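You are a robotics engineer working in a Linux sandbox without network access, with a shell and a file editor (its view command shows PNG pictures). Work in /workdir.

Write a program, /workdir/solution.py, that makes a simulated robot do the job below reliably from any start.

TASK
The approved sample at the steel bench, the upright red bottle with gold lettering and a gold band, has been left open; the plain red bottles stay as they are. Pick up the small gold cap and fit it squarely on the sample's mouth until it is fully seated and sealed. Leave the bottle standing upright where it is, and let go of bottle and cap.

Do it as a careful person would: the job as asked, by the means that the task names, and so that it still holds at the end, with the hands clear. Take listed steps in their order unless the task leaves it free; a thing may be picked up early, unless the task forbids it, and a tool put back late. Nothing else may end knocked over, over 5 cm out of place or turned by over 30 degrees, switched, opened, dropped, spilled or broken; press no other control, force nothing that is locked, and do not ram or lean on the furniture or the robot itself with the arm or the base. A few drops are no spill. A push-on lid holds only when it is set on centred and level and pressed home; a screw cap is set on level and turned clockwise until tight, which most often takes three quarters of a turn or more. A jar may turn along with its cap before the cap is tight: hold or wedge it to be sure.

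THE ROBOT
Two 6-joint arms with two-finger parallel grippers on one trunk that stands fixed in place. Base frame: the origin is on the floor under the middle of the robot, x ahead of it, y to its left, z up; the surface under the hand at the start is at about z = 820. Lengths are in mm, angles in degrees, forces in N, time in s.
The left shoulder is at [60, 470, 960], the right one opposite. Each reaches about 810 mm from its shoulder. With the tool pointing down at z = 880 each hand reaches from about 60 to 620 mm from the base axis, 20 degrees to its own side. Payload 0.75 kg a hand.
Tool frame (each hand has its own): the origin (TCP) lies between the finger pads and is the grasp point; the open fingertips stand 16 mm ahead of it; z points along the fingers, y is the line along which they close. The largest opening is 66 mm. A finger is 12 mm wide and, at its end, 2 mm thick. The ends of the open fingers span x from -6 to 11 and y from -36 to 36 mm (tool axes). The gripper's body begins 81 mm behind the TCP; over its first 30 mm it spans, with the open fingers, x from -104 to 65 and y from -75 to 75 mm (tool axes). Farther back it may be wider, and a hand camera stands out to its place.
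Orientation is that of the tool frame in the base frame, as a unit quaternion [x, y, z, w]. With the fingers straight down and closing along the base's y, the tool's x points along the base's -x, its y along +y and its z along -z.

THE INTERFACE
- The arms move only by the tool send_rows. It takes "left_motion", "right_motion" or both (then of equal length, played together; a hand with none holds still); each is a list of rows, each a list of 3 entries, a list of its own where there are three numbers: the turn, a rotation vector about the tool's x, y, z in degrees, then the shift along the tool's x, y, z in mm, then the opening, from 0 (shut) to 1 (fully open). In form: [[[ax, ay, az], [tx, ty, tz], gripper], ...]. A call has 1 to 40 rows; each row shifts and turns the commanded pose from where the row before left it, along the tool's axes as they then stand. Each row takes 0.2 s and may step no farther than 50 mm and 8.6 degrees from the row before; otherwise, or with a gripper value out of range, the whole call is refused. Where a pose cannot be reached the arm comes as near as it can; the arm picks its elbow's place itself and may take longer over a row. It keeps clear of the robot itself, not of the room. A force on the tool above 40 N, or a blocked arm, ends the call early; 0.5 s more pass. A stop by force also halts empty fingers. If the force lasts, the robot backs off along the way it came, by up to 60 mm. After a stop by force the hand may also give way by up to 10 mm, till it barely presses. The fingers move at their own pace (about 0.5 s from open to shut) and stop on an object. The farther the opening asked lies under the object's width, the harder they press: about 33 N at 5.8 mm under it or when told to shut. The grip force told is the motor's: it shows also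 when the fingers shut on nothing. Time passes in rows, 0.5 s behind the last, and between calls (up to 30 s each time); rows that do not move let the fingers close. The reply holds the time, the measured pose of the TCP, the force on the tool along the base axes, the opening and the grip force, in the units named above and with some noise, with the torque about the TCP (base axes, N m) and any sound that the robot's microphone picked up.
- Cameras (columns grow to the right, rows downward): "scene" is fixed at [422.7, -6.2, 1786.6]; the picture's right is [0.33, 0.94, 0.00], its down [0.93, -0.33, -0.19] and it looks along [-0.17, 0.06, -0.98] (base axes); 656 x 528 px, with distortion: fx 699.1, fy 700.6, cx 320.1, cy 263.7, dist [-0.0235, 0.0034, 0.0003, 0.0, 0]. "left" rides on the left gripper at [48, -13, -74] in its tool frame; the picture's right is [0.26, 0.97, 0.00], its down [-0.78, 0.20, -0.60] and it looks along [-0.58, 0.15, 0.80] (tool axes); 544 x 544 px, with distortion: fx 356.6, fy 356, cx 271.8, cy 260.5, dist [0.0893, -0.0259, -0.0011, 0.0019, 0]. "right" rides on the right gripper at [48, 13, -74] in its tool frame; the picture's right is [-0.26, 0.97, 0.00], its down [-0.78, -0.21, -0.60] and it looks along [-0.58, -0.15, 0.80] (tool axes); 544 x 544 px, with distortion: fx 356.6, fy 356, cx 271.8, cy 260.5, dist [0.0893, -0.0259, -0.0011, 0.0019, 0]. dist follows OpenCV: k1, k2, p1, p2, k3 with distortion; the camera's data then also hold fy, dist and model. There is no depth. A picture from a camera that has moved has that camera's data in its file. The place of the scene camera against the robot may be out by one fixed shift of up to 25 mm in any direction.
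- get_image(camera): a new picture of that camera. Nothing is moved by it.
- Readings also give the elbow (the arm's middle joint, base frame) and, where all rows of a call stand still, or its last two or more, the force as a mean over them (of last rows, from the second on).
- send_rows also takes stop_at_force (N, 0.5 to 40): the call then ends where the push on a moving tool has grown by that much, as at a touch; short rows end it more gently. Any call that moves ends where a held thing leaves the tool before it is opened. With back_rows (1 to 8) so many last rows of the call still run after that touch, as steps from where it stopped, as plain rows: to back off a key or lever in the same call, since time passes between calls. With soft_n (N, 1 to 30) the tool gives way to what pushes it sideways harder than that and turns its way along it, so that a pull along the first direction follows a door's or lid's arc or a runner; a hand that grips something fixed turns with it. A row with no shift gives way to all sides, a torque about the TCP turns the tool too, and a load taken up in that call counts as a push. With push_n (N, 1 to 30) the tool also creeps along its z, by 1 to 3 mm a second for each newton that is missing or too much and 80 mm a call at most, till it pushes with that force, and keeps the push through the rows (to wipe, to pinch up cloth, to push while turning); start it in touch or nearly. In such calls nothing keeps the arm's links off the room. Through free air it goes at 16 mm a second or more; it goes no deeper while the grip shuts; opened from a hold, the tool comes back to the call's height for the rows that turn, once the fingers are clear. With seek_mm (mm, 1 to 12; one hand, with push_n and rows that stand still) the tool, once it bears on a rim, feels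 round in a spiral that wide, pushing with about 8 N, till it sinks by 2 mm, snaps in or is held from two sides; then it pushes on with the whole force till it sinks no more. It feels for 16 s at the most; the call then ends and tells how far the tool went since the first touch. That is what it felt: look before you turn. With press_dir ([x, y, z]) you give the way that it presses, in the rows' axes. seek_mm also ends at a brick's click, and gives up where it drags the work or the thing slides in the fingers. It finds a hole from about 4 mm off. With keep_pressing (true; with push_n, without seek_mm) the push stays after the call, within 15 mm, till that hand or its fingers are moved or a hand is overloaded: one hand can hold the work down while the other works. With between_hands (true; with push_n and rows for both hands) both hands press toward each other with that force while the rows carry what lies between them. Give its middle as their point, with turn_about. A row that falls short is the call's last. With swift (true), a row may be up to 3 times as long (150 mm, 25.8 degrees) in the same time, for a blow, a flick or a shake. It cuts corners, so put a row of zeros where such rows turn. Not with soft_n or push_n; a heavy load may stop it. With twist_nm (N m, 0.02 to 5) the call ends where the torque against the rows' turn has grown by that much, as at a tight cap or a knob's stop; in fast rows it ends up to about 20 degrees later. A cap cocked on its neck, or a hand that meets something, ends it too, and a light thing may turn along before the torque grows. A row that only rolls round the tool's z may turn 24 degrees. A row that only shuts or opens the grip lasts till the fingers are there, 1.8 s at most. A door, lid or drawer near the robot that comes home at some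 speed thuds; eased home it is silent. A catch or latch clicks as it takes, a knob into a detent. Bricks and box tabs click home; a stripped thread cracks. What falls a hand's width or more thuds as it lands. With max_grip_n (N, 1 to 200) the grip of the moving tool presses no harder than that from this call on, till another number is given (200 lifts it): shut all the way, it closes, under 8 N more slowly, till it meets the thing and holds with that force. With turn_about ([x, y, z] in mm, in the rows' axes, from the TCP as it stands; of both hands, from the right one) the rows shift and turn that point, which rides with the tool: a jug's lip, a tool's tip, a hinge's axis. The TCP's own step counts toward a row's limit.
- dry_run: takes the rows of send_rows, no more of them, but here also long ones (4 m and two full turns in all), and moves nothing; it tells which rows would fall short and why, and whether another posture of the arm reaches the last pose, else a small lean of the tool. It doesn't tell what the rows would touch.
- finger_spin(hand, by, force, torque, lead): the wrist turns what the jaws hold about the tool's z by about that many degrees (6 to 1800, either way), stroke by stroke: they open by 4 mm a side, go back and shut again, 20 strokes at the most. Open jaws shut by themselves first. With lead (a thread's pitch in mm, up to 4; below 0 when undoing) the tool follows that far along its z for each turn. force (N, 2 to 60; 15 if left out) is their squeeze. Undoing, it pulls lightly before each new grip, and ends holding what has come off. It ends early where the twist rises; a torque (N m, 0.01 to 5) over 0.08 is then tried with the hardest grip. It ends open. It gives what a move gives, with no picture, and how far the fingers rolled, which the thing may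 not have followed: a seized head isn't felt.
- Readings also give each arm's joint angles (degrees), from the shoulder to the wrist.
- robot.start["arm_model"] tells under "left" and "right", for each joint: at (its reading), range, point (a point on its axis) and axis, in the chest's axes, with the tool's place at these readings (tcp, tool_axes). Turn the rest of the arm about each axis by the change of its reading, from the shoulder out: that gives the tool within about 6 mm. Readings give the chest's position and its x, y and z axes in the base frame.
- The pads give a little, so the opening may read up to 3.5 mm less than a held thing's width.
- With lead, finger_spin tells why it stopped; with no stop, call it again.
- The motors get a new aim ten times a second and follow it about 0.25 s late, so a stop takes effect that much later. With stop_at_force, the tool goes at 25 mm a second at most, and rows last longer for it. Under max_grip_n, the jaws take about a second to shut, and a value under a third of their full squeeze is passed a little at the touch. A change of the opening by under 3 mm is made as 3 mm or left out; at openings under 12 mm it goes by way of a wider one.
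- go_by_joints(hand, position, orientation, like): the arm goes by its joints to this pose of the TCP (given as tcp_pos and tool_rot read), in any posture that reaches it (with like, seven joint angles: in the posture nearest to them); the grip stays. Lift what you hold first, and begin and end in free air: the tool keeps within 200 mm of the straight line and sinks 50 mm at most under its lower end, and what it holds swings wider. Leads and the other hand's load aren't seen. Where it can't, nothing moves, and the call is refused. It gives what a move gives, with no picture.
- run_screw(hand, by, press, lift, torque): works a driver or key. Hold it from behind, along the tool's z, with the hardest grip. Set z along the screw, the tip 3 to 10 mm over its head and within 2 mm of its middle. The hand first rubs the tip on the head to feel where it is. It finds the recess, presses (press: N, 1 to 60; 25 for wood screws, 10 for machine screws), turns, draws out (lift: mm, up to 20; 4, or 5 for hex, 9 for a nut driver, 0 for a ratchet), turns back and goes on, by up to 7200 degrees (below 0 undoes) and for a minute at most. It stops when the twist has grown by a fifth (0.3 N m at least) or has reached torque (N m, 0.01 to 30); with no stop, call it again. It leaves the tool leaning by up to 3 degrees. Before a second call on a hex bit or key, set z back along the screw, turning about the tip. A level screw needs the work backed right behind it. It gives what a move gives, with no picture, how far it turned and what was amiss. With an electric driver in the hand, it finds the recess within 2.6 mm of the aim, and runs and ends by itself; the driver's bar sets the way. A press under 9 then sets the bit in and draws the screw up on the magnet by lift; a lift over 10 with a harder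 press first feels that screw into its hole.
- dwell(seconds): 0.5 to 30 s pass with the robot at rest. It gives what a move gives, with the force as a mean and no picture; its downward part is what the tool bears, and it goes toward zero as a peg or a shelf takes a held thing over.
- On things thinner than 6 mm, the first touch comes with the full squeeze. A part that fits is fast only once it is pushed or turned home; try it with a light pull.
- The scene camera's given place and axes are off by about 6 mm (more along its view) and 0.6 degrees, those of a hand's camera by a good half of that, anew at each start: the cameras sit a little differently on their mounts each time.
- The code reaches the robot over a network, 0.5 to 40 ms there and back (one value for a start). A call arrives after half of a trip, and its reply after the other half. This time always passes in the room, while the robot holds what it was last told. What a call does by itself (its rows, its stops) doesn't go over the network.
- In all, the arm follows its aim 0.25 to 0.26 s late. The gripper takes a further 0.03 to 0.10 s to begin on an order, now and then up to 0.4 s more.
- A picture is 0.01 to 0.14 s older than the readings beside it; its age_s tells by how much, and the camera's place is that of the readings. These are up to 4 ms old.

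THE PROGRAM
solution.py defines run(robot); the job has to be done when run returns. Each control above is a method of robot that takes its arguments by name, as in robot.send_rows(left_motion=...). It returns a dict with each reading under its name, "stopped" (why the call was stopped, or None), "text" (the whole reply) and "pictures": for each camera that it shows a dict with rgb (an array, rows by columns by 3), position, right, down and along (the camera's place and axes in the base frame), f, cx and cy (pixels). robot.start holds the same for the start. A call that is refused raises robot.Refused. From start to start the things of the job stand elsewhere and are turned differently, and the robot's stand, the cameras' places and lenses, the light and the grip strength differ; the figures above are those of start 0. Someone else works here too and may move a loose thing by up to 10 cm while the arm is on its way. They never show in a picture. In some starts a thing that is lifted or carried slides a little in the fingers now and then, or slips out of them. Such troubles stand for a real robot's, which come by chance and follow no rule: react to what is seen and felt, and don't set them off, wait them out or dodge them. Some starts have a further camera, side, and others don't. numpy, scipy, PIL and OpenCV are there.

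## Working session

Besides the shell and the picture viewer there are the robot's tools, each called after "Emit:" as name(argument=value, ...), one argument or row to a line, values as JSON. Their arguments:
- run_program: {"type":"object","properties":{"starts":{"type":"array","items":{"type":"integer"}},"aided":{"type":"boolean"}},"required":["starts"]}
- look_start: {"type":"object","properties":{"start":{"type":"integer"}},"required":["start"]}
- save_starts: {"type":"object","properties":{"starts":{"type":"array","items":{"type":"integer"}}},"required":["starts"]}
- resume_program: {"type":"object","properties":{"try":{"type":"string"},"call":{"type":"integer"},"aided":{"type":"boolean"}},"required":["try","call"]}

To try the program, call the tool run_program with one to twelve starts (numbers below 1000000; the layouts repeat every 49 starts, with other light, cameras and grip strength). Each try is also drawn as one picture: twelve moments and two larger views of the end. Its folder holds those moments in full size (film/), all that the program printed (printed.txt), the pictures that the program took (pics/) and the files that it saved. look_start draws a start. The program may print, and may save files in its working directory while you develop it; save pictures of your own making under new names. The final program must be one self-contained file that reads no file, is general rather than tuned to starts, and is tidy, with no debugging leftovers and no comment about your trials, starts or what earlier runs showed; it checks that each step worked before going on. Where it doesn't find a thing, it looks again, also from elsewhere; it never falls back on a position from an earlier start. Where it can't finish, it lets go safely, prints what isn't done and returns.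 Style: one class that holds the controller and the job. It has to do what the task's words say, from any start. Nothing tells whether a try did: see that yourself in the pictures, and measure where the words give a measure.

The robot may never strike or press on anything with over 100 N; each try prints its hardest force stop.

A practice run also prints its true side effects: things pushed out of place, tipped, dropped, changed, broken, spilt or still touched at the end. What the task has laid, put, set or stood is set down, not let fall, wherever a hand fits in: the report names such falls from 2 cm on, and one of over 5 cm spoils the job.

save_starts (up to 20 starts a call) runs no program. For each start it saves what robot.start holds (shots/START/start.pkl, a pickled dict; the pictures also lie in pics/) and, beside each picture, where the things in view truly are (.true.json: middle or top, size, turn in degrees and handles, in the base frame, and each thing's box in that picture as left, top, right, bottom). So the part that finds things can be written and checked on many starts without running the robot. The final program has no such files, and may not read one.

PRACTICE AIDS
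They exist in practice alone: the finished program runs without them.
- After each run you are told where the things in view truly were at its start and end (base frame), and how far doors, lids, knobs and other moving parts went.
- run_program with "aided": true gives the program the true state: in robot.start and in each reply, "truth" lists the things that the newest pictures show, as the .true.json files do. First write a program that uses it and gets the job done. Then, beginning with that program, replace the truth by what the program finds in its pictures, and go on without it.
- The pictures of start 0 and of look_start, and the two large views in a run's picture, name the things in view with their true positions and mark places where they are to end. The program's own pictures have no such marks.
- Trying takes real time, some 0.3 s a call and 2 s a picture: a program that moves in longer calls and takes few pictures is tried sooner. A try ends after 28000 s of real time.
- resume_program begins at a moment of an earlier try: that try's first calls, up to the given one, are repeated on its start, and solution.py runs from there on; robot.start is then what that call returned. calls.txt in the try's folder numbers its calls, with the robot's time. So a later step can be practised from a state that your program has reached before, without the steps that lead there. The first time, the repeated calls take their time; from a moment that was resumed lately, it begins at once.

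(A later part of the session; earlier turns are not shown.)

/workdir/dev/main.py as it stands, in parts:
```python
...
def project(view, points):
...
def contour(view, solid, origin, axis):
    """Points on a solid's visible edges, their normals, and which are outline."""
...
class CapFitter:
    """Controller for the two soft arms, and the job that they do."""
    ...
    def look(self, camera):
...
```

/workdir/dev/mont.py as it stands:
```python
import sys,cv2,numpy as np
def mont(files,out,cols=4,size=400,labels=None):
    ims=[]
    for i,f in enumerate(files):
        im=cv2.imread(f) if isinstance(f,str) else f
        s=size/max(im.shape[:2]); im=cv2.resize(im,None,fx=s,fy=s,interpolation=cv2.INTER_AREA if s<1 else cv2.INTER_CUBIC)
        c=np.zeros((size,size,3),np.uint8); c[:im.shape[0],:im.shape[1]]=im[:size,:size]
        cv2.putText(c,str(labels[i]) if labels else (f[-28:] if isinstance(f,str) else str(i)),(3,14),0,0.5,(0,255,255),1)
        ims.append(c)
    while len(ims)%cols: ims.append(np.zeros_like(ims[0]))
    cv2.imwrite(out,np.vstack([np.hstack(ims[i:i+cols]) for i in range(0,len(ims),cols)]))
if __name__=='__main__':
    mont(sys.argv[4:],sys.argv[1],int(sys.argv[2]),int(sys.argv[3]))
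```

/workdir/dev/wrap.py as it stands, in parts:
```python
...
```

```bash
        for step in range(8):
            position, axes = self.vantage(hand, mouth - 25 * UP, 255 + 20 * step, 22 + 2 * step)
            if length(self.to_wrist(hand, position, axes)) < EASY_REACH + 10:
                break
        if length(position - self.pose(hand)[0]) > 20:
            self.travel(hand, position, axes)

    def within_reach(self, place):
        return place[0] > 150 and any(
            self.stretch(hand, place, 55) < FULL_REACH for hand in HANDS)

    def nearest_hand(self, place):
        return min(HANDS, key=lambda hand: length(place - self.arms[hand].shoulder))

    def sightings(self, solid):
        """Places where a solid may stand: by the fixed cameras, then by the hands."""
        for camera in self.fixed_cameras:
            yield [place for place in patches(self.look(camera), solid) if self.within_reach(place)]
        for azimuth in (50, 20, -10):
            for hand in HANDS:
                self.rest(OTHER[hand])
                shoulder = self.arms[hand].shoulder
                heading = -azimuth * np.sign(shoulder[1])
                position = flat(shoulder) + turn(UP * heading) @ (270 * AHEAD)
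                self.travel(hand, position + UP * (TRAVEL_HEIGHT + 30), leaning(heading, 5))
                yield [place for place in patches(self.look(hand), solid) if self.within_reach(place)]

    @staticmethod
    def locate(view, solid, guess, radius):
        """Fit an upright solid near a guess, or wherever nearby it has been put."""
        others = sorted(patches(view, solid), key=lambda place: length(place - guess))
        for place in [guess] + [place for place in others if length(place - guess) < 160]:
            found = fit(view, solid, place, UP, radius)
            if found.support > 0.45:
                return found
            radius = 30
        return None

    def compare(self, hand):
        """Where the mouth lies for the carrying hand, and the cap's axis against the bottle's.

        Each camera is sure across its line of sight; the two are weighed by that.
        """
        position, axes = self.pose(hand)
        own, other = self.look(hand), self.look(OTHER[hand])
        cap = self.see_held_cap(own)
        bottle = self.locate(other, BOTTLE, self.mouth, 20)
        if bottle is None or length(bottle.origin - self.mouth) > 30:
            self.mouth = None
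            raise RuntimeError("the sample is not where it was")
        near_bottle = fit(own, BOTTLE, self.mouth, UP, 20)
        gap = cap.origin - near_bottle.origin
        far_cap = fit(other, CAP, bottle.origin + gap, cap.axis, 15, 4)
        weight, total = np.zeros((6, 6)), np.zeros(6)
        for view, top, base in ((own, cap, near_bottle), (other, far_cap, bottle)):
            if min(top.support, base.support) < 0.3:
                raise RuntimeError("cap and bottle are not both in sight")
            frame = swing(base.axis, UP)
            seen = np.r_[frame @ (top.origin - base.origin), np.cross(UP, frame @ top.axis)]
            depth = np.r_[0.01 * (top.origin - view.origin), 0, 0, 0]
            trust = np.linalg.inv(top.spread + base.spread + np.outer(depth, depth))
            weight, total = weight + trust, total + trust @ seen
        gap, tilt = np.split(np.linalg.solve(weight, total), 2)
        return cap.origin - gap, unit(UP + np.cross(tilt, UP))

    def see_held_cap(self, view):
        position, axes = self.pose(self.carrier)
        cap = fit(view, CAP, position + axes @ self.held.rim, axes @ self.held.axis, 8, 8)
        if cap.support < 0.35:
            raise RuntimeError("the cap is not seen in the fingers")
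        self.held = SimpleNamespace(rim=(cap.origin - position) @ axes, axis=cap.axis @ axes)
        return cap

    # ------------------------------------------------------------------- job

    def find_sample(self):
        """Tell the sample from the plain bottles by its gold marks."""
        for places in self.sightings(BOTTLE):
            for place in sorted(places, key=lambda place: length(flat(place))):
                for hand in reversed(HANDS):
                    if self.stretch(hand, place, 55) > FULL_REACH + 90:
                        continue
                    self.watch(hand, place)
                    view = self.look(hand)
                    bottle = self.locate(view, BOTTLE, place, 40)
                    if bottle and lettering(view, bottle) > 0.02:
                        self.mouth = bottle.origin
                        self.plain_bottles = [spot for spot in places if spot is not place]
                        return
                    self.rest(hand)
        raise RuntimeError("the sample bottle is not found")

    def clearance(self, place, axes):
        """Room between the hand and the bottles on its way in to a place."""
        corners = place + HAND_CORNERS @ axes.T
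        back = np.cross(UP, axes[:, 1])
        corners = np.vstack([corners + step * back for step in range(0, 160, 30)])
        return min(np.linalg.norm(flat(corners - bottle), axis=1).min()
                   for bottle in [self.mouth, *self.plain_bottles]) - BOTTLE_RADIUS

    def free_skew(self, hand, place, lean):
        """The turn off the arm's own line that keeps the hand clear of the bottles."""
        skews = sorted(range(-60, 61, 10), key=abs)
        return max(skews, key=lambda skew: min(
            self.clearance(place, self.outward(hand, place, lean, skew)), 35))

    def carrying_lean(self, hand, cap):
        return max(self.easy_lean(hand, self.mouth + GRIP_HEIGHT * UP, 40),
                   self.easy_lean(hand, cap + GRIP_HEIGHT * UP, 40))

    def serves(self, hand):
        return self.stretch(hand, self.mouth + GRIP_HEIGHT * UP, 55) < FULL_REACH

    def pick(self, hand, place):
        """Take the cap that stands near a place; tell whether it is now held."""
        lean = self.carrying_lean(hand, place) if self.serves(hand) else self.easy_lean(hand, place, 40)
        skew = self.free_skew(hand, place, lean)
        self.travel(hand, *self.vantage(hand, place, 250, 22, skew))
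        cap = self.locate(self.look(hand), CAP, place, 40)
        if cap is None:
            return False
        axes = self.outward(hand, cap.origin, lean, self.free_skew(hand, cap.origin, lean))
        back = np.cross(UP, axes[:, 1])
        for stand_off in (55 * back + 35 * UP, 15 * back + 12 * UP):
            self.move(hand, cap.origin + GRIP_HEIGHT * UP + stand_off, axes, tolerance=6, pace=15)
            before, cap = cap, self.locate(self.look(hand), CAP, cap.origin, 20)
            if cap is None or length(cap.origin - before.origin) > 35:
                raise RuntimeError("the cap is not where it was")
        self.move(hand, cap.origin + GRIP_HEIGHT * UP, axes, tolerance=2.5, pace=5)
        self.set_opening(hand, 0.0)
        if abs(self.reading[hand + "_gripper_width"] - 2 * CAP_RADIUS + 1) > 3.5:
            raise RuntimeError("the fingers missed the cap")
        position, axes = self.pose(hand)
        self.carrier = hand
        self.held = SimpleNamespace(rim=(cap.origin - position) @ axes * (1, 0, 1), axis=UP @ axes)
        self.see_held_cap(self.look(hand))
        return True

    def fetch_cap(self):
        for places in self.sightings(CAP):
            for place in sorted(places, key=lambda place: length(flat(place - self.mouth))):
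                if length(flat(place - self.mouth)) > BOTTLE_RADIUS + CAP_RADIUS:
                    hand = self.nearest_hand(place)
                    if self.pick(hand, place):
                        return
                    self.rest(hand)
        raise RuntimeError("the gold cap is not found")

    def hand_over(self):
        """Set the cap down where the other hand can take it, and take it there."""
        giver, taker = self.carrier, OTHER[self.carrier]
        rim = self.where(giver, self.held.rim)
        spot = flat(self.mouth) + (-70, 185, rim[2])
        axes = self.pose(giver)[1]
        shoulder = self.arms[giver].shoulder
        self.move(giver, rim + 35 * UP, axes, self.held.rim)
        axes = turn(UP * (bearing(spot - shoulder) - bearing(rim - shoulder))) @ axes
        self.move(giver, spot + 25 * UP, axes, self.held.rim, tolerance=5)
        self.set_down(spot)
        self.rest(giver)
        if not self.pick(taker, spot):
            raise RuntimeError("the cap is not where it was set down")

    def lower(self, hand, point, place, lowest, step=4.0):
        """Sink a point of the tool along the plumb line of a place; tell if it met something."""
        axes = self.pose(hand)[1]
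        height = self.where(hand, point)[2]
        while height > lowest:
            height = max(height - step, lowest)
            goal = self.inverse(hand, flat(place) + height * UP - axes @ point, axes)
            change = (goal - self.posture(hand)) * (0, 1, 1, 0, 1, 0)
            self.drive(hand, change, pace=4, free=False)
            if self.reading["stopped"] or self.where(hand, point)[2] > height + 5:
                return True
        return False

    def set_down(self, spot):
        hand = self.carrier
        if not self.lower(hand, self.held.rim, spot, spot[2] - 30):
            raise RuntimeError("the bench is not felt under the cap")
        self.let_go(hand)

    def let_go(self, hand):
        """Take the load off the arm, then open the fingers."""
        self.drive(hand, np.zeros(6), pace=10, free=False)
        self.carrier = None
        self.set_opening(hand, 1.0)

    def aim_error(self, hand, mouth):
        """Joint turns that bring the rim onto the mouth, and the miss of the shoulder's alone."""
        levers = self.levers(hand, self.held.rim)[:, :3]
        change = np.linalg.solve(levers, mouth - self.where(hand, self.held.rim))
        drift = levers - np.outer(levers[:, 1], levers[2] / levers[2, 1])
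        return change, np.linalg.norm(drift * change, axis=0), levers[2]

    def poise(self, hand, mouth):
        """Hold the cap over the mouth so that the shoulder alone can dip it in."""
        for _ in range(12):
            change, miss, climb = self.aim_error(hand, mouth)
            change[miss < 0.3] = 0
            lack = mouth[2] + HOVER - self.where(hand, self.held.rim)[2] - climb @ change
            if abs(lack) > 2:
                change[1] = lack / climb[1]
            if not change.any():
                return
            self.drive(hand, np.r_[change, 0, 0, 0], pace=10)

    def centre(self, hand, bias):
        """Bring the cap level and right over the mouth; give the mouth's place."""
        for _ in range(7):
            mouth, axis = self.compare(hand)
            mouth += bias
            gap = self.where(hand, self.held.rim) - mouth
            if length(flat(axis)) > np.radians(1.5) or length(flat(gap)) > 6 or gap[2] > 2.5 * HOVER:
                axes = swing(axis, UP) @ self.pose(hand)[1]
                self.move(hand, mouth + 2 * HOVER * UP, axes, self.held.rim, tolerance=3, pace=8)
            elif length(self.aim_error(hand, mouth)[1]) > 0.6 or gap[2] > 1.5 * HOVER:
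                self.poise(hand, mouth)
            else:
                return mouth
        raise RuntimeError("the cap does not come to rest over the mouth")

    def dip(self, hand, mouth):
        """Lower the rim just past the mouth; tell whether it went over the neck."""
        climb = self.levers(hand, self.held.rim)[2, 1]
        for _ in range(2):
            lack = mouth[2] - 5 - self.where(hand, self.held.rim)[2]
            if lack < -1.5:
                self.drive(hand, np.eye(6)[1] * lack / climb, pace=3, free=False)
        mouth, axis = self.compare(hand)
        gap = self.where(hand, self.held.rim) - mouth
        return gap[2] < -2.5 and length(flat(gap)) < 3 and length(flat(axis)) < np.radians(5)

    def set_on(self):
        """Carry the cap to the sample and slide it down the neck."""
        hand = self.carrier
        self.rise(hand)
        self.watch(OTHER[hand], self.mouth)
        cap = self.see_held_cap(self.look(hand))
        axes = swing(cap.axis, UP) @ self.pose(hand)[1]
        back = unit(flat(self.arms[hand].shoulder - self.mouth))
        axes = turn(UP * (bearing(back) - bearing(np.cross(UP, axes[:, 1])))) @ axes
        self.move(hand, self.mouth + 35 * UP + 40 * back, axes, self.held.rim, tolerance=8)
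        for bias in [TCP, TCP, *ring(0, 1.2, np.radians([0, 180, 90, 270]))]:
            mouth = self.centre(hand, bias)
            if self.dip(hand, mouth):
                self.capped = True
                self.lower(hand, self.held.rim, mouth, mouth[2] - SEAT_DEPTH - 5)
                if self.where(hand, self.held.rim)[2] < mouth[2] - SEAT_DEPTH / 2:
                    return
                self.capped = False
            self.move(hand, mouth + 2 * HOVER * UP, self.pose(hand)[1], self.held.rim, 4, pace=4)
        raise RuntimeError("the cap does not go over the neck")

    def bear_down(self, hand, point, most):
        """Press straight down with growing force till the cap snaps home."""
        arm = self.arms[hand]
        posture = self.posture(hand)
        give = np.degrees(np.degrees(-self.levers(hand, point)[2]) / STIFFNESS)
        aim = posture + arm.sag + np.eye(6)[1] * arm.play
        for force in np.arange(3, most + 1, 3):
            if self.snapped:
                break
            aim += 0.7 * (posture - self.posture(hand)) * (1, 0, 1, 1, 1, 1)
            self.send(hand, aim + force * give, pace=4)
            if self.reading["stopped"]:
                break

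    def press_home(self):
        hand = self.carrier
        self.bear_down(hand, self.held.rim, 15)
        top = self.where(hand, self.held.rim + CAP_HEIGHT * self.held.axis)
        self.let_go(hand)
        axes = self.pose(hand)[1]
        self.move(hand, top + 18 * UP, axes, FINGERTIP, tolerance=6, pace=8)
        if not self.snapped:
            self.set_opening(hand, 0.0)
            self.move(hand, top + 8 * UP, axes, FINGERTIP, tolerance=2.5, pace=5)
            self.lower(hand, FINGERTIP, top, top[2] - 15)
            self.bear_down(hand, FINGERTIP, 33)
            self.move(hand, top + 18 * UP, axes, FINGERTIP, tolerance=6, pace=8)
        if not self.snapped:
            raise RuntimeError("the cap is not heard to snap home")

    def work(self):
        for hand in HANDS:
            self.set_opening(hand, 1.0)
            self.rest(hand)
        self.find_sample()
        self.fetch_cap()
        if not self.serves(self.carrier):
            self.hand_over()
        self.set_on()
        self.press_home()
        for hand in HANDS:
            self.rest(hand)

    def do_job(self):
        try:
            self.work()
            print("The cap is seated on the sample.")
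        except (RuntimeError, self.robot.Refused) as trouble:
            print("Not done:", trouble)


def run(robot):
    CapFitter(robot).do_job()
E
cat > dev/wrap.py <<'E'


# ---- development wrapper: logs estimates beside the truth ----
import pickle, traceback, inspect
np.set_printoptions(precision=2, suppress=True, linewidth=220)
_fit = fit
FITS = []
def fit(view, solid, guess, upright, radius, *a, **k):
    f = _fit(view, solid, guess, upright, radius, *a, **k)
    FITS.append(dict(n=view.n, cam=view.cam, solid=solid.colour, guess=np.array(guess), up=np.array(upright), radius=radius, args=a, out=dict(vars(f)), by=inspect.stack()[1].function))
    print('    fit', view.n, view.cam, solid.colour, f.origin, 'ax', np.degrees(f.axis), 'sup %.2f' % f.support)
    return f
_lettering = lettering
def lettering(v, b):
    s = _lettering(v, b); print('    lettering %.3f' % s); return s
class Spy:
    def __init__(s, robot):
        s.r = robot; s.start = robot.start; s.Refused = robot.Refused; s.n = 0; s.truth = {}; s.log = []; s.last = robot.start; s.maxtilt = 0; s.note(robot.start, 'start')
    def note(s, rep, tag):
        t = rep.get('truth') or []
        for o in (t.get('things', t) if isinstance(t, dict) else t): s.truth[o['name']] = o
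        s.cap = s.truth.get('gold bottle cap'); s.bot = s.truth.get('approved sample bottle')
        if s.bot: s.maxtilt = max(s.maxtilt, s.bot['tilt'])
        r = {k: v for k, v in rep.items() if k not in ('pictures', 'truth')}
        r['pics'] = {c: {k: v for k, v in p.items() if k != 'rgb'} for c, p in (rep.get('pictures') or {}).items()}
        r.update(n=s.n, tag=tag, cap=s.cap, bot=s.bot); s.log.append(r); s.n += 1
        return rep
    def rel(s):
        if not (s.cap and s.bot): return ''
        return 'TRUE rel %s tilt %s %s' % (np.array(s.cap['centre']) - s.bot['centre'] - [0, 0, 117.5], s.cap['tilt'], s.bot['tilt'])
    def get_image(s, **k): return s.note(s.r.get_image(**k), 'pic')
    def send_rows(s, **k):
        st = [f.function for f in inspect.stack()[1:9]]
        tag = '<'.join([f for f in st if f not in ('play', 'send', 'drive', 'work', 'do_job', 'run', '<module>', 'main')][:3])
        r = s.note(s.r.send_rows(**k), tag); h = [x for x in k if x.endswith('_motion')][0][:-7]
        s.log[-1].update(hand=h, aim=s.job.arms[h].aim.copy())
        ex = [l for l in r['text'].split('\n') if not l.startswith(('t:', 'left', 'right', 'chest'))]
        q = s.job.inverse(h, np.array(r[h + '_tcp_pos']), Rotation.from_quat(r[h + '_tool_rot']).as_matrix()); s.log[-1]['q'] = q
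        print(s.n - 1, h[0], tag, r[h + '_tcp_pos'], 'F', r[h + '_force'], 'w', r[h + '_gripper_width'], 'lag', (s.job.arms[h].aim - q).round(1), s.rel(), *ex)
        return r
class Dev(CapFitter):
    def look(s, c):
        v = super().look(c); v.n = s.robot.n - 1; v.cam = c; return v
    def compare(s, hand):
        m, a = super().compare(hand); g = s.where(hand, s.held.rim) - m
        s.robot.log[-1].update(gap=g, axis=a)
        print('  COMPARE gap', g, 'tilt', np.degrees(a[:2]), s.robot.rel()); return m, a
    def dip(s, *a):
        r = super().dip(*a); s.dips = getattr(s, 'dips', []) + [bool(r)]; return r
def run(robot):
    spy = Spy(robot); spy.job = job = Dev(spy)
    try: job.do_job()
    except Exception: print(traceback.format_exc())
    pickle.dump((spy.log, FITS), open('log.pkl', 'wb'))
    print('END t', job.reading['t'], 'calls', spy.n, 'snapped', job.snapped, 'dips', getattr(job, 'dips', []), spy.rel(), 'maxtilt', spy.maxtilt, 'stops', sum(bool(r['stopped']) for r in spy.log))
import builtins, io
_out = io.StringIO()
def print(*a):
    builtins.print(*a, file=_out); s = str(a[0])
    if not (s.startswith(' ') or s.isdigit()): builtins.print(*a)
    if s == 'END': open('trace.txt', 'w').write(_out.getvalue())
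E
cat dev/main.py dev/wrap.py > solution.py
cat > dev/t1.py <<'E'
import sys,pickle,json,glob;sys.path.insert(0,'dev')
from main import *
np.set_printoptions(precision=0,suppress=True,linewidth=200)
for s in range(40):
    T={}
    for f in glob.glob(f'shots/{s}/**/*.true.json',recursive=True):
        t=json.load(open(f));t=t['things'] if isinstance(t,dict) else t
        for o in t:T[o['name']]=o
    b=np.array(T['approved sample bottle']['centre']);c=b+[60,200,0]
    S=pickle.load(open(f'shots/{s}/start.pkl','rb'));J=CapFitter(SimpleNamespace(start=S))
    for cam in J.fixed_cameras:
        v=make_view(S['pictures'][cam])
        print(s,cam,'B',*[(p-b)[:2].astype(int) for p in patches(v,BOTTLE) if J.within_reach(p)],'C',*[(p-c)[:2].astype(int) for p in patches(v,CAP) if J.within_reach(p)])
E
python3 dev/t1.py
```

```text
0 scene B [-3 -1] C [0 7] [115 142]
1 scene B [  1 -11] C [ 5 -2]
2 scene B [5 9] C [10 11] [118 143]
3 scene B [182 401] [ 19 -16] C [  3 -16]
4 scene B [197 431] [314 389] [6 3] C [8 0]
5 scene B [181 405] [20  2] C [19 11]
6 scene B [191 422] [284 330] [ -2 -12] C [-1 -5]
7 scene B [176 398] [281 304] [ 2 -6] C [ 2 -6]
8 scene B [ 5 17] C [ 4 23]
9 scene B [163 394] [-4 -7] C [-3 -4]
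10 scene B [162 414] [-15  -7] C [-16  -4]
11 scene B [  -5 -564] [-8  0] C [-21 -24]
11 side B [-17 -22] C [-12  -8]
12 scene B [177 428] [-6 28] [298 348] C [ 0 32]
13 scene B [166 440] [283 402] [-22  17] C [-21  12]
14 scene B [-3  0] C [-1  3]
15 scene B [178 405] [12 -8] C [ 8 -2]
16 scene B [157 418] [-14  15] C [-13  16]
17 scene B [13  2] C [13  8] [111 145]
18 scene B [166 409] [2 4] C [ 0 11]
19 scene B [171 409] [ 0 -6] C [0 0]
20 scene B [182 412] [-31  82] C [-12  46]
20 side B [-24   0] [170 431] C [-15   6] [ 94 141]
21 scene B [16  3] C [20  9]
22 scene B [ 11 -11] [184 395] [275 341] C [ 9 -1]
23 scene B [210 410] [ 19 -15] [326 371] C [ 21 -18]
24 scene B [187 413] [303 373] [ 3 -3] C [229 575] [229 538] [272 522] [ -2 -12]
25 scene B [177 342] [-30  28] C [-7 -3]
25 side B [-12  -6] C [ 255 -581] [-9  3]
26 scene B [-16 -15] [163 379] [278 301] C [-11 -11] [ 90 123]
27 scene B [16  6] C [13 11]
28 scene B [197 412] [ 7 -8] C [ 8 -9]
29 scene B [   0 -684] [-21  -9] C [-27 -19]
29 side B [180 431] [-14   5] C [-6 10]
30 scene B [181 442] [-6 12] C [-8 15]
31 scene B [177 406] [15 -5] C [ 5 -5]
32 scene B [193 434] [2 1] C [6 4]
33 scene B [148 395] [-23  -3] [263 311] C [-23   2]
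34 scene B [6 0] C [ 6 -1]
35 scene B [-17  13] C [-10  12]
36 scene B [183 420] [281 354] [-3 -7] C [-5 -5]
37 scene B [198 418] [23  3] C [16  4]
38 scene B [166 392] [  1 -11] C [-1 -6]
39 scene B [-25  -4] C [-24   1]
39 side B [244 446] [15  5] C
```

Emit:
run_program(
  starts=[0,7],
  aided=true,
)

```text
start 0: the program ran to its end; ended at 32 s after 26 calls; force stops 0; side effects: sample bottle/cap is still touched; picture: runs/008_start0/film.png
truly, at the start (base frame, mm): approved sample bottle middle [390.0, -56.0, 942.0], turned -90.0 degrees; bench scale tare button middle [294.0, -111.0, 839.0], slid to -0.0 (shut 0.0, open 2.0); bench scale middle [380.0, -56.0, 829.0], turned -90.0 degrees; gold bottle cap middle [450.0, 144.0, 833.0], turned -90.0 degrees
truly, at the end (base frame, mm): approved sample bottle middle [390.0, -56.0, 942.0], turned -90.0 degrees; gold bottle cap middle [361.0, -36.0, 1102.0], turned -109.0 degrees; bench scale tare button middle [294.0, -111.0, 839.0], slid to -0.0 (shut 0.0, open 2.0); bench scale middle [380.0, -56.0, 829.0], turned -90.0 degrees; gold band decal middle [533.0, -255.0, 820.0], its own corners [[517.0, -180.0, 820.0], [523.0, -330.0, 820.0], [549.0, -330.0, 820.0], [543.0, -180.0, 820.0]], 100% lying open; steel water bowl middle [635.0, 94.0, 850.0], turned -90.0 degrees; gold band decal middle [576.0, -255.0, 820.0], its own corners [[563.0, -180.0, 820.0], [563.0, -330.0, 820.0], [589.0, -330.0, 820.0], [589.0, -180.0, 820.0]], 100% lying open; film with spare decals middle [578.0, -285.0, 820.0], its own corners [[511.0, -165.0, 820.0], [510.0, -405.0, 820.0], [645.0, -405.0, 820.0], [646.0, -165.0, 820.0]], 100% lying open; conveyor main switch middle [711.0, -157.0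, 890.0], turned to 90.0 degrees (shut 0.0, open 90.0); flaked band decal middle [619.0, -255.0, 820.0], its own corners [[609.0, -180.0, 820.0], [603.0, -330.0, 820.0], [629.0, -330.0, 820.0], [635.0, -180.0, 820.0]], 100% lying open; speed dial middle [711.0, -203.0, 890.0], turned to 90.0 degrees (shut 0.0, open 180.0)
truly, parts that move: bench scale tare button slides from 0 (shut) to 2 (open) mm: -0 at the start, -0 to -0 on the way, -0 at the end; conveyor main switch turns from 0 (shut) to 90 (open) degrees: 90 at the start, 90 to 90 on the way, 90 at the end; speed dial turns from 0 (shut) to 180 (open) degrees: 90 at the start, 90 to 90 on the way, 90 at the end
Not done: cap and bottle are not both in sight
END t 31.6 calls 27 snapped False dips [] TRUE rel [-29.   20.   42.5] tilt 4 0 maxtilt 0 stops 0

start 7: the program ran to its end; ended at 31 s after 23 calls; force stops 0; side effects: sample bottle/cap is still touched; picture: runs/008_start7/film.png
truly, at the start (base frame, mm): approved sample bottle middle [340.0, 96.0, 942.0], turned -90.0 degrees; gold bottle cap middle [400.0, 296.0, 833.0], turned -90.0 degrees; bench scale middle [330.0, 96.0, 829.0], turned -90.0 degrees; plain red bottle middle [525.0, 516.0, 924.0], turned -10.0 degrees; bench scale tare button middle [244.0, 41.0, 839.0], slid to -0.0 (shut 0.0, open 2.0); green rubber squeegee middle [510.0, 406.0, 822.0], turned -102.0 degrees; square gold decal middle [441.0, -674.0, 829.0], its own corners [[431.0, -654.0, 833.0], [421.0, -684.0, 827.0], [452.0, -693.0, 826.0], [461.0, -663.0, 831.0]], 100% lying open; square gold decal middle [436.0, -693.0, 827.0], its own corners [[427.0, -672.0, 829.0], [414.0, -701.0, 826.0], [444.0, -714.0, 825.0], [457.0, -685.0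, 828.0]], 100% lying open; steel water bowl middle [585.0, 246.0, 850.0], turned -90.0 degrees; gold name decal middle [526.0, -322.0, 820.0], its own corners [[476.0, -307.0, 820.0], [478.0, -343.0, 820.0], [576.0, -337.0, 820.0], [574.0, -301.0, 820.0]], 100% lying open; plain red bottle middle [640.0, 426.0, 924.0], turned -90.0 degrees; clear film sheet middle [514.0, -677.0, 830.0], its own corners [[422.0, -610.0, 842.0], [422.0, -747.0, 825.0], [601.0, -736.0, 825.0], [612.0, -614.0, 841.0]], 100% lying open
truly, at the end (base frame, mm): approved sample bottle middle [340.0, 96.0, 942.0], turned -90.0 degrees; gold bottle cap middle [314.0, 332.0, 1015.0], turned -86.0 degrees; bench scale tare button middle [244.0, 41.0, 839.0], slid to -0.0 (shut 0.0, open 2.0); bench scale middle [330.0, 96.0, 829.0], turned -90.0 degrees; green rubber squeegee middle [510.0, 406.0, 822.0], turned -102.0 degrees; plain red bottle middle [525.0, 516.0, 924.0], turned -10.0 degrees; steel water bowl middle [585.0, 246.0, 850.0], turned -90.0 degrees; plain red bottle middle [640.0, 426.0, 924.0], turned -90.0 degrees; gold band decal middle [483.0, -205.0, 820.0], its own corners [[467.0, -130.0, 820.0], [473.0, -280.0, 820.0], [499.0, -280.0, 820.0], [493.0, -130.0, 820.0]], 100% lying open; plain red bottle middle [640.0, 531.0, 924.0], turned -50.0 degrees; gold band decal middle [526.0, -205.0, 820.0], its own corners [[513.0, -130.0, 820.0], [513.0, -280.0, 820.0], [539.0, -280.0, 820.0], [539.0, -130.0, 820.0]], 100% lying open; film with spare decals middle [528.0, -235.0, 820.0], its own corners [[461.0, -115.0, 820.0], [460.0, -355.0, 820.0], [595.0, -355.0, 820.0], [596.0, -115.0, 820.0]], 100% lying open; flaked band decal middle [569.0, -205.0, 820.0], its own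 corners [[559.0, -130.0, 820.0], [553.0, -280.0, 820.0], [579.0, -280.0, 820.0], [585.0, -130.0, 820.0]], 100% lying open; water spray trigger middle [590.0, 685.0, 1000.0], turned to -0.0 degrees (shut 0.0, open 20.0)
truly, parts that move: bench scale tare button slides from 0 (shut) to 2 (open) mm: -0 at the start, -0 to -0 on the way, -0 at the end; water spray trigger turns from 0 (shut) to 20 (open) degrees: -0 at the start, -0 to -0 on the way, -0 at the end
Not done: the left arm does not get where it is sent
END t 31.0 calls 24 snapped False dips [] TRUE rel [-26.  236.  -44.5] tilt 2 0 maxtilt 0 stops 0
```

```bash
cd /workdir; cat runs/008_start0/trace.txt | sed 's/TRUE rel.*tilt/T/' | cut -c1-200; tail -14 runs/008_start7/trace.txt | cut -c1-260
```

```text
cat: runs/008_start0/trace.txt: No such file or directory
tail: cannot open 'runs/008_start7/trace.txt' for reading: No such file or directory
```

```bash
cd /workdir; ls -la runs/008_start0; cat runs/008_start0/printed.txt; ls runs/008_start0/pics
```

```text
total 1036
drwxr-xr-x  4 agent agent   4096 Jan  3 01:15 .
drwxr-xr-x 11 agent agent   4096 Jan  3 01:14 ..
-rw-r--r--  1 agent agent    503 Jan  1  1970 calls.txt
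drwxr-xr-x  2 agent agent   4096 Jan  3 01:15 film
-rw-r--r--  1 agent agent 926010 Jan  1  1970 film.png
-rw-r--r--  1 agent agent  59935 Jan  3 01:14 log.pkl
drwxr-xr-x  2 agent agent   4096 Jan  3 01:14 pics
-rw-r--r--  1 agent agent    145 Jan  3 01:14 printed.txt
-rw-r--r--  1 agent agent  42235 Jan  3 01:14 solution.py
Not done: cap and bottle are not both in sight
END t 31.6 calls 27 snapped False dips [] TRUE rel [-29.   20.   42.5] tilt 4 0 maxtilt 0 stops 0
000_left.json
000_left.png
000_right.json
000_right.png
000_scene.json
000_scene.png
006_scene.json
006_scene.png
008_right.json
008_right.png
009_scene.json
009_scene.png
012_left.json
012_left.png
015_left.json
015_left.png
017_left.json
017_left.png
024_left.json
024_left.png
027_left.json
027_left.png
029_left.json
029_left.png
030_right.json
030_right.png
```

```bash
cd /workdir; cat > dev/ld.py <<'E'
import sys,pickle,glob,cv2,os
sys.path.insert(0,os.path.dirname(__file__))
import numpy as np
np.set_printoptions(precision=1,suppress=True,linewidth=220)
def load(run):
    L,F=pickle.load(open(run+'/log.pkl','rb'))[:2]
    files=sorted(f for f in glob.glob(run+'/pics/*.png') if not os.path.basename(f).startswith('000_'))
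    P=[r for r in L if r['tag']=='pic']
    for r,f in zip(P,files): r['file']=f
    last=None
    for r in L:
        if 'left_tcp_pos' in r: last=r
        r['reading']=last
    return L,F
def picture(r):
    (c,p),=r['pics'].items();assert r['file'].endswith(c+'.png')
    return dict(p,rgb=cv2.imread(r['file'])[...,::-1])
def rel(r):
    if not(r['cap'] and r['bot']): return np.zeros(3)
    return np.array(r['cap']['centre'])-r['bot']['centre']-[0,0,117.5]
def s(a,f='%.1f'): return '['+' '.join(f%x for x in a)+']'
if __name__=='__main__':
    L,F=load(sys.argv[1]);a=int(sys.argv[2]) if len(sys.argv)>2 else 1;b=int(sys.argv[3]) if len(sys.argv)>3 else None
    for r in L[a:b]:
        tr='T'+s(rel(r))+' %s %s'%(r['cap']['tilt'],r['bot']['tilt']) if r['cap'] and r['bot'] else ''
        if 'hand' in r:
            h=r['hand'];ex=[l for l in r['text'].split('\n') if not l.startswith(('t:','left','right','chest'))]
            print(r['n'],h[0],'<'.join(r['tag'].split('<')[:2]),s(r[h+'_tcp_pos']),'F'+s(r[h+'_force'],'%.0f'),'w%.0f'%r[h+'_gripper_width'],'lag'+s(r['aim']-r['q']),tr,*[e[:150] for e in ex])
        for f in F:
            if f['n']==r['n']: print('  ',r['n'],f['cam'][0],f['solid'],s(f['out']['origin']),'ax'+s(np.degrees(f['out']['axis'][:2])),'%.2f'%f['out']['support'])
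        if 'gap' in r: print('  CMP',s(r['gap']),s(np.degrees(r['axis'][:2])),tr)
E
cat > dev/show.py <<'E'
from ld import *
import main as M
from mont import mont
def view(L,n):
    r=L[n];p=picture(r);c,=r['pics']
    J=M.CapFitter.__new__(M.CapFitter);J.reading=r['reading'];J.robot=M.SimpleNamespace(get_image=lambda camera:{'pictures':{camera:p}})
    return J.look(c)
def draw(v,fits,z=1):
    im=np.clip(v.rgb[...,::-1]+v.fingers[...,None]*[60,0,0],0,255).astype(np.uint8);im=cv2.resize(im,None,fx=z,fy=z,interpolation=cv2.INTER_CUBIC)
    for solid,o in fits:
        P,n,_=M.contour(v,M.CAP if solid=='gold' else M.BOTTLE,o['origin'],o['axis'])
        for p in M.project(v,P): cv2.circle(im,tuple(int(round(((a+.5)*z-.5)*8)) for a in p),7,(0,255,0),-1,cv2.LINE_AA,3)
    return im
if __name__=='__main__':
    L,F=load(sys.argv[1]);ns=[int(a) for a in sys.argv[2:]] or sorted({f['n'] for f in F})
    ims=[draw(view(L,n),[(f['solid'],f['out']) for f in F if f['n']==n]) for n in ns]
    mont(ims,'dev/m1.png',min(4,len(ns)),480 if len(ns)>3 else 544,ns)
E
python3 dev/ld.py runs/008_start0; python3 dev/ld.py runs/008_start7 14; python3 dev/show.py runs/008_start0
```

```text
1 l set_opening<_run_code [268.6 110.6 1152.4] F[6 -10 11] w66 lag[-0.0 -0.0 -0.1 0.1 0.2 0.2] T[60.0 200.0 -226.5] 0 0
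2 l move<travel [233.4 266.0 1146.5] F[6 -9 9] w66 lag[-0.5 -0.6 0.4 0.1 0.0 0.4] T[60.0 200.0 -226.5] 0 0
3 r set_opening<_run_code [276.5 -87.5 1152.8] F[-8 -15 -13] w66 lag[0.0 -0.1 0.3 0.1 -0.4 0.2] T[60.0 200.0 -226.5] 0 0
4 r move<travel [230.7 -265.7 1148.2] F[6 9 11] w66 lag[-0.3 -0.4 0.6 -0.5 -0.4 0.6] T[60.0 200.0 -226.5] 0 0
6 r move<travel [286.0 -156.3 1097.3] F[-7 -10 -6] w66 lag[0.3 0.9 -0.5 0.0 -0.4 0.1] T[60.0 200.0 -226.5] 0 0
   7 r red [392.2 -62.5 1043.6] ax[0.3 -0.1] 0.75
9 l move<travel [332.5 223.0 1107.2] F[-7 5 -4] w66 lag[-0.1 0.9 -1.1 -0.0 0.5 0.7] T[60.0 200.0 -226.5] 0 0
10 l move<travel [339.2 224.3 904.2] F[1 -1 6] w66 lag[-0.8 0.5 0.6 -0.5 -0.2 0.9] T[60.0 200.0 -226.5] 0 0
   11 l gold [453.5 161.2 807.3] ax[2.8 0.4] 0.87
12 l move<pick [409.6 192.3 867.4] F[2 -2 7] w66 lag[-0.0 0.9 0.6 0.2 -0.6 0.7] T[60.0 200.0 -226.5] 0 0
   13 l gold [462.1 159.7 806.4] ax[3.5 0.7] 0.79
14 l move<pick [450.1 165.5 841.4] F[-8 6 5] w66 lag[0.2 0.6 -0.4 0.4 0.1 0.2] T[60.0 200.0 -226.5] 0 0
   15 l gold [461.8 157.4 809.2] ax[3.7 0.8] 0.75
16 l move<pick [463.6 159.5 832.0] F[-6 8 6] w66 lag[-0.1 0.7 -0.4 0.4 -0.1 0.4] T[60.0 200.0 -226.5] 0 0
17 l move<pick [458.8 156.1 830.0] F[8 -6 -9] w66 lag[-0.1 -1.2 0.4 0.4 -0.3 0.2] T[60.0 200.0 -226.5] 0 0
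18 l move<pick [462.6 155.2 833.1] F[-1 2 -10] w66 lag[0.1 -1.3 -0.1 0.3 -0.3 0.2] T[60.0 200.0 -226.5] 0 0
19 l move<pick [461.7 157.2 831.5] F[7 -6 -11] w66 lag[-0.1 -1.4 0.6 0.3 -0.3 0.7] T[60.0 200.0 -226.5] 0 0
20 l set_opening<pick [461.6 157.6 831.4] F[6 -6 -4] w35 lag[-0.1 -1.3 0.5 0.1 -0.2 0.8] T[61.0 201.0 -225.5] 0 0
   21 l gold [462.9 157.8 809.6] ax[3.7 0.2] 0.51
22 l move<rise [463.7 159.1 1109.2] F[2 0 -8] w35 lag[-0.3 -1.6 0.1 0.2 -0.5 0.3] T[68.0 208.0 51.5] 1 0
   23 l gold [464.0 159.3 1087.5] ax[2.5 1.2] 0.71
24 l move<set_on [369.1 -27.3 1099.2] F[-6 11 -3] w35 lag[-0.3 0.7 -0.3 0.0 -0.4 0.5] T[-29.0 20.0 42.5] 4 0
   25 l gold [370.9 -27.2 1078.1] ax[-0.2 -0.8] 0.70
   25 l red [392.2 -62.5 1043.6] ax[0.0 0.0] 0.00
   26 r red [387.6 -64.8 1044.9] ax[-0.9 -0.7] 0.76
   26 r gold [360.0 -44.0 1085.4] ax[-3.7 -1.0] 0.64
14 l move<pick [384.9 300.0 861.2] F[-11 7 5] w66 lag[-0.1 0.7 -0.4 0.3 -0.6 0.3] T[60.0 200.0 -226.5] 0 0
   15 l gold [396.3 291.4 826.2] ax[-0.8 -0.7] 0.83
16 l move<pick [396.4 291.0 848.8] F[-10 7 6] w66 lag[-0.2 0.7 -0.3 0.5 -0.8 0.5] T[60.0 200.0 -226.5] 0 0
17 l set_opening<pick [396.8 290.1 848.8] F[-9 6 6] w36 lag[0.2 0.6 -0.2 0.2 -0.8 -0.0] T[60.0 200.0 -225.5] 0 0
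   18 l gold [396.2 290.6 826.4] ax[-0.7 -0.6] 0.76
19 l move<rise [394.2 290.7 865.4] F[-2 -4 -10] w36 lag[-0.4 -22.8 -30.7 1.0 51.2 1.6] T[57.0 199.0 -208.5] 1 0
20 l move<rise [394.5 290.5 869.7] F[2 -7 -10] w36 lag[-0.3 -33.1 -44.9 0.3 74.2 1.1] T[57.0 198.0 -203.5] 1 0
21 l move<rise [296.9 345.2 957.1] F[14 -5 -1] w36 lag[0.6 -3.9 -70.8 -0.2 72.2 -0.7] T[-43.0 251.0 -117.5] 3 0
22 l move<rise [299.7 341.8 994.4] F[3 -0 -11] w36 lag[-0.3 7.5 -81.3 0.6 70.7 1.0] T[-41.0 246.0 -79.5] 1 0
23 l move<rise [315.0 332.1 1029.9] F[-9 4 -9] w36 lag[-0.2 15.0 -90.1 0.6 72.9 1.0] T[-26.0 236.0 -44.5] 2 0
```

View /workdir/dev/m1.png

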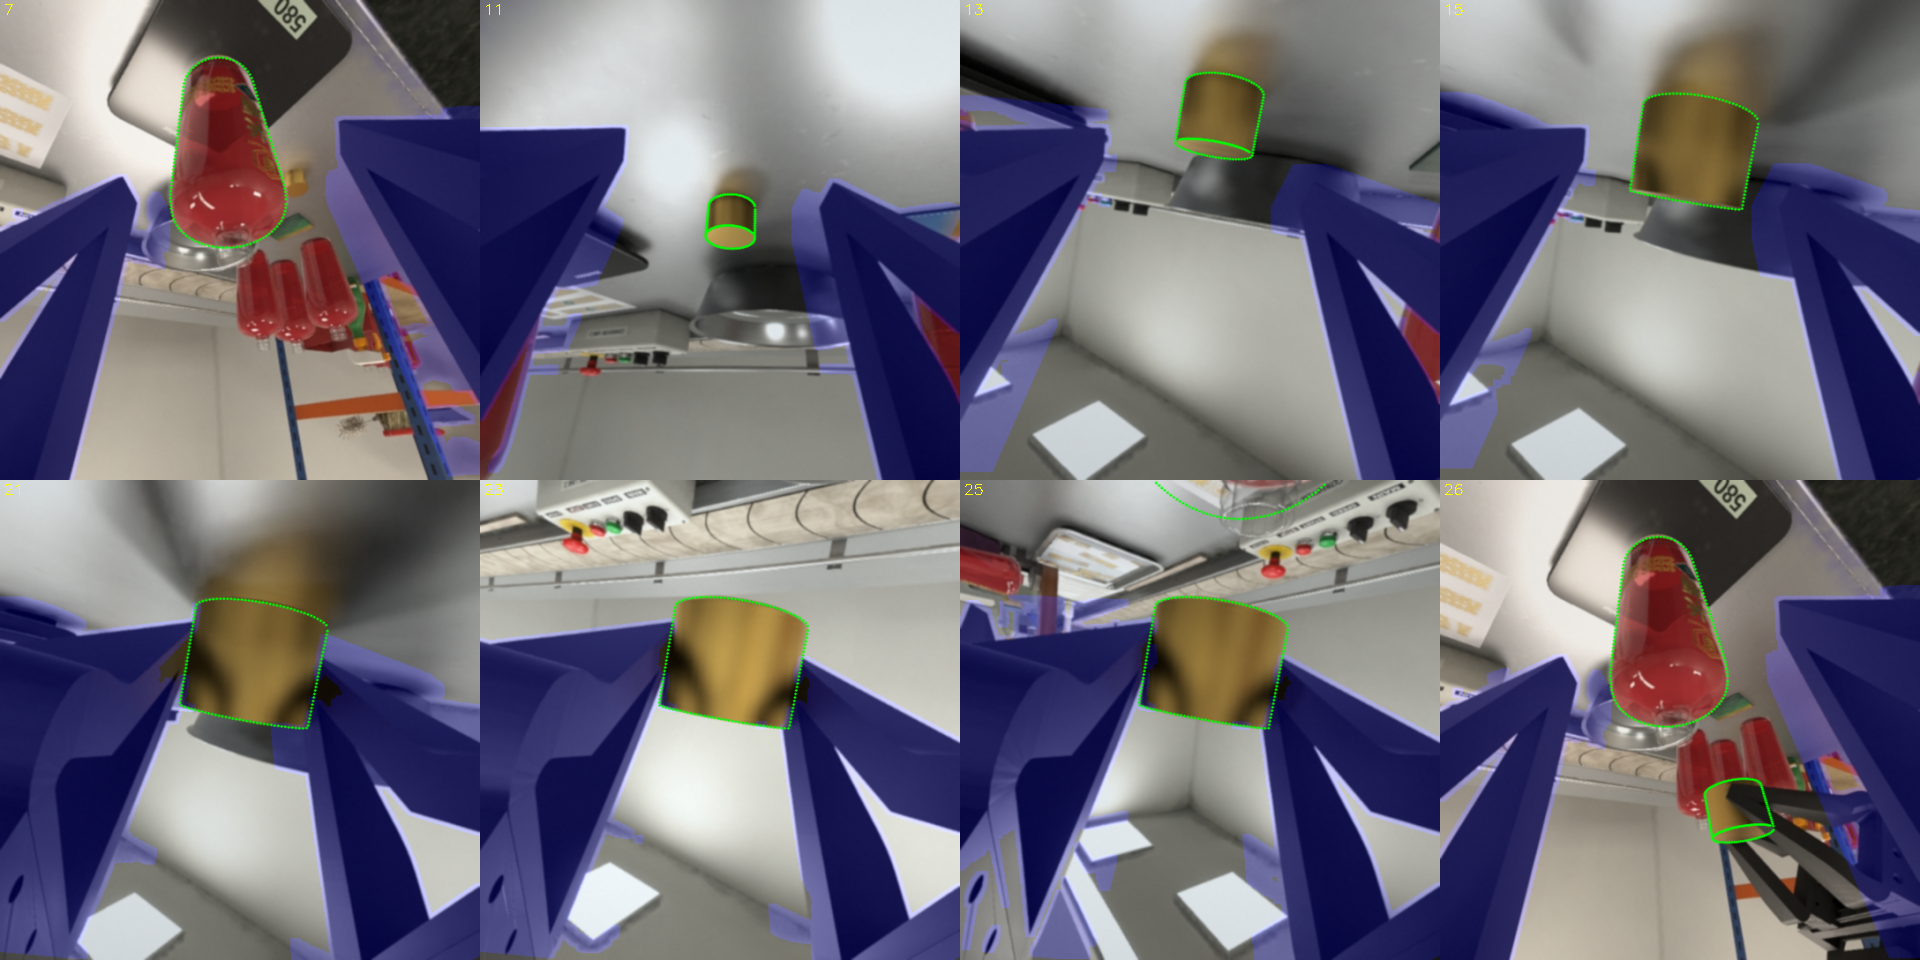

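```bash
cd /workdir; cat > dev/z.py <<'E'
from ld import *
L,F=load('runs/008_start7')
for r in L[9:]:
    if 'hand' in r: print(r['n'],r['t'],r['left_joint angles'],s(r['q']),s(r['aim']))
print(L[19]['text'])
L,F=load('runs/008_start0')
for r in L[9:]:
    if 'hand' in r: print(r['n'],r['t'],r['left_joint angles'],s(r['q']))
E
python3 dev/z.py; cat runs/008_start0/calls.txt | tr '\n' ';'
```

```text
9 12.0 [30.5, -35.1, 0.0, 114.0, 0.8, 78.4, -1.8] [-30.5 -113.8 102.8 0.8 78.3 -1.6] [-30.6 -114.3 103.1 0.8 78.1 -1.6]
10 14.5 [31.0, -24.6, 0.0, 149.4, 0.3, 33.3, -1.2] [-31.0 -103.4 138.2 0.9 33.3 -0.5] [-31.0 -102.6 138.6 1.1 33.1 -0.5]
12 16.8 [26.9, -10.1, 0.0, 149.9, -0.2, 0.7, 0.5] [-26.9 -88.9 138.7 -0.2 0.6 -0.1] [-26.8 -88.2 139.0 -0.3 0.3 0.2]
14 18.6 [28.0, 1.0, 0.0, 143.6, 8.7, -4.4, -7.4] [-28.0 -77.8 132.3 -1.3 -4.4 0.6] [-28.1 -77.1 132.0 -1.1 -5.0 0.9]
16 20.4 [28.5, 5.6, 0.0, 141.0, 7.6, -6.4, -6.3] [-28.5 -73.2 129.9 -1.4 -6.5 0.8] [-28.6 -72.6 129.6 -0.9 -7.2 1.2]
17 22.1 [28.8, 5.7, 0.0, 140.9, 11.1, -6.5, -10.1] [-28.8 -73.1 129.7 -1.1 -6.5 1.3] [-28.6 -72.6 129.6 -0.9 -7.2 1.2]
19 23.5 [28.4, 2.0, 0.0, 140.2, 23.3, -1.0, -22.6] [-28.5 -76.8 128.9 -0.8 -0.8 0.5] [-28.9 -99.6 98.1 0.1 50.4 2.1]
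20 24.2 [28.4, 1.2, 0.0, 140.2, 25.2, -0.7, -24.5] [-28.4 -77.6 128.9 -0.7 -0.6 0.3] [-28.7 -110.6 84.0 -0.4 73.5 1.4]
21 28.0 [29.2, -37.4, 0.0, 152.3, -4.7, 24.5, 4.8] [-29.3 -116.2 141.1 -0.2 24.3 2.1] [-28.7 -120.1 70.3 -0.4 96.5 1.4]
22 29.5 [28.8, -38.1, 0.0, 143.4, -1.4, 37.6, 2.2] [-28.9 -116.9 132.2 -0.8 37.5 1.3] [-29.2 -109.4 50.9 -0.2 108.2 2.3]
23 31.0 [28.8, -36.7, 0.0, 136.4, -0.8, 41.3, 2.0] [-28.8 -115.5 125.3 -1.1 41.1 0.9] [-29.0 -100.5 35.2 -0.5 114.0 2.0]
t: 23.5
left_tcp_pos: [394.2, 290.7, 865.4]
left_tool_rot: [0.224, 0.916, -0.08, 0.322]
left_force: [-2.0, -3.8, -10.1]
left_ft_torque: [-0.01, -0.29, 0.06]
left_gripper_width: 35.9
left_grip_force: 26.9
left_joint angles: [28.4, 2.0, 0.0, 140.2, 23.3, -1.0, -22.6]
left_elbow: [121.1, 436.9, 1258.0]
left hand out of reach, approached as far as the arm can: row 2 (row 2: the arm can't take that pose from this posture; short by 26.0 mm and 0.0 degrees)
right_tcp_pos: [264.8, -24.6, 1089.6]
right_tool_rot: [-0.535, 0.825, 0.095, 0.156]
right_force: [-6.0, -15.1, -6.7]
right_ft_torque: [-0.34, 0.27, 0.0]
right_gripper_width: 66.0
right_grip_force: 0.1
right_joint angles: [65.5, 12.1, 0.0, 71.2, -0.4, 75.8, -0.4]
right_elbow: [109.9, -359.9, 1240.9]
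left joints allow a turn about the tool's z of: [170.0, -280.0]
chest position: [0.0, 0.1, 960.0]
chest axes: [[1.0, 0.0, 0.0], [0.0, 1.0, 0.0], [0.0, 0.0, 1.0]]
9 11.5 [41.9, -12.4, 0.0, 97.4, 0.5, 73.0, -0.4] [-42.0 -91.2 86.1 -0.2 72.9 -0.4]
10 14.0 [41.3, -1.7, 0.0, 126.9, 0.4, 32.4, -1.4] [-41.3 -80.5 115.7 0.9 32.4 -0.4]
12 16.3 [38.6, 13.3, 0.0, 135.4, 0.8, -23.7, -0.2] [-38.6 -65.5 124.2 -0.6 -23.7 0.1]
14 18.1 [37.8, 23.4, 0.0, 124.9, -1.4, -23.2, 1.0] [-37.8 -55.3 113.7 0.4 -23.4 -0.4]
16 19.9 [37.7, 26.6, 0.0, 121.6, 0.5, -23.1, -0.3] [-37.6 -52.2 110.3 -0.3 -22.9 0.1]
17 21.4 [38.3, 26.6, 0.0, 121.7, 0.5, -22.8, -0.3] [-38.3 -52.1 110.5 -0.3 -22.9 0.3]
18 23.0 [38.1, 26.6, 0.0, 121.2, 0.5, -22.7, -0.3] [-38.1 -52.2 110.0 -0.3 -22.9 0.2]
19 24.3 [37.8, 26.6, 0.0, 121.5, -0.6, -22.8, 0.8] [-37.8 -52.2 110.3 -0.2 -22.8 -0.3]
20 25.9 [37.7, 26.6, 0.0, 121.6, -0.9, -22.8, 0.9] [-37.7 -52.2 110.4 0.0 -22.9 -0.4]
22 29.0 [37.5, -2.0, 0.0, 99.0, 0.3, 28.6, -0.1] [-37.6 -80.7 87.6 -0.3 28.7 -0.1]
24 31.6 [58.9, 12.4, 0.0, 82.8, -4.5, 29.4, 2.1] [-58.8 -66.4 71.7 2.3 29.3 1.5]
1 1.0 s send_rows;2 3.7 s send_rows;3 4.6 s send_rows;4 7.3 s send_rows;5 7.4 s get_image;6 9.3 s send_rows;7 9.4 s get_image;8 9.5 s get_image;9 11.5 s send_rows;10 14.0 s send_rows;11 14.0 s get_image;12 16.3 s send_rows;13 16.3 s get_image;14 18.1 s send_rows;15 18.1 s get_image;16 19.9 s send_rows;17 21.4 s send_rows;18 23.0 s send_rows;19 24.3 s send_rows;20 25.9 s send_rows;21 25.9 s get_image;22 29.0 s send_rows;23 29.0 s get_image;24 31.6 s send_rows;25 31.6 s get_image;26 31.7 s get_image;
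```

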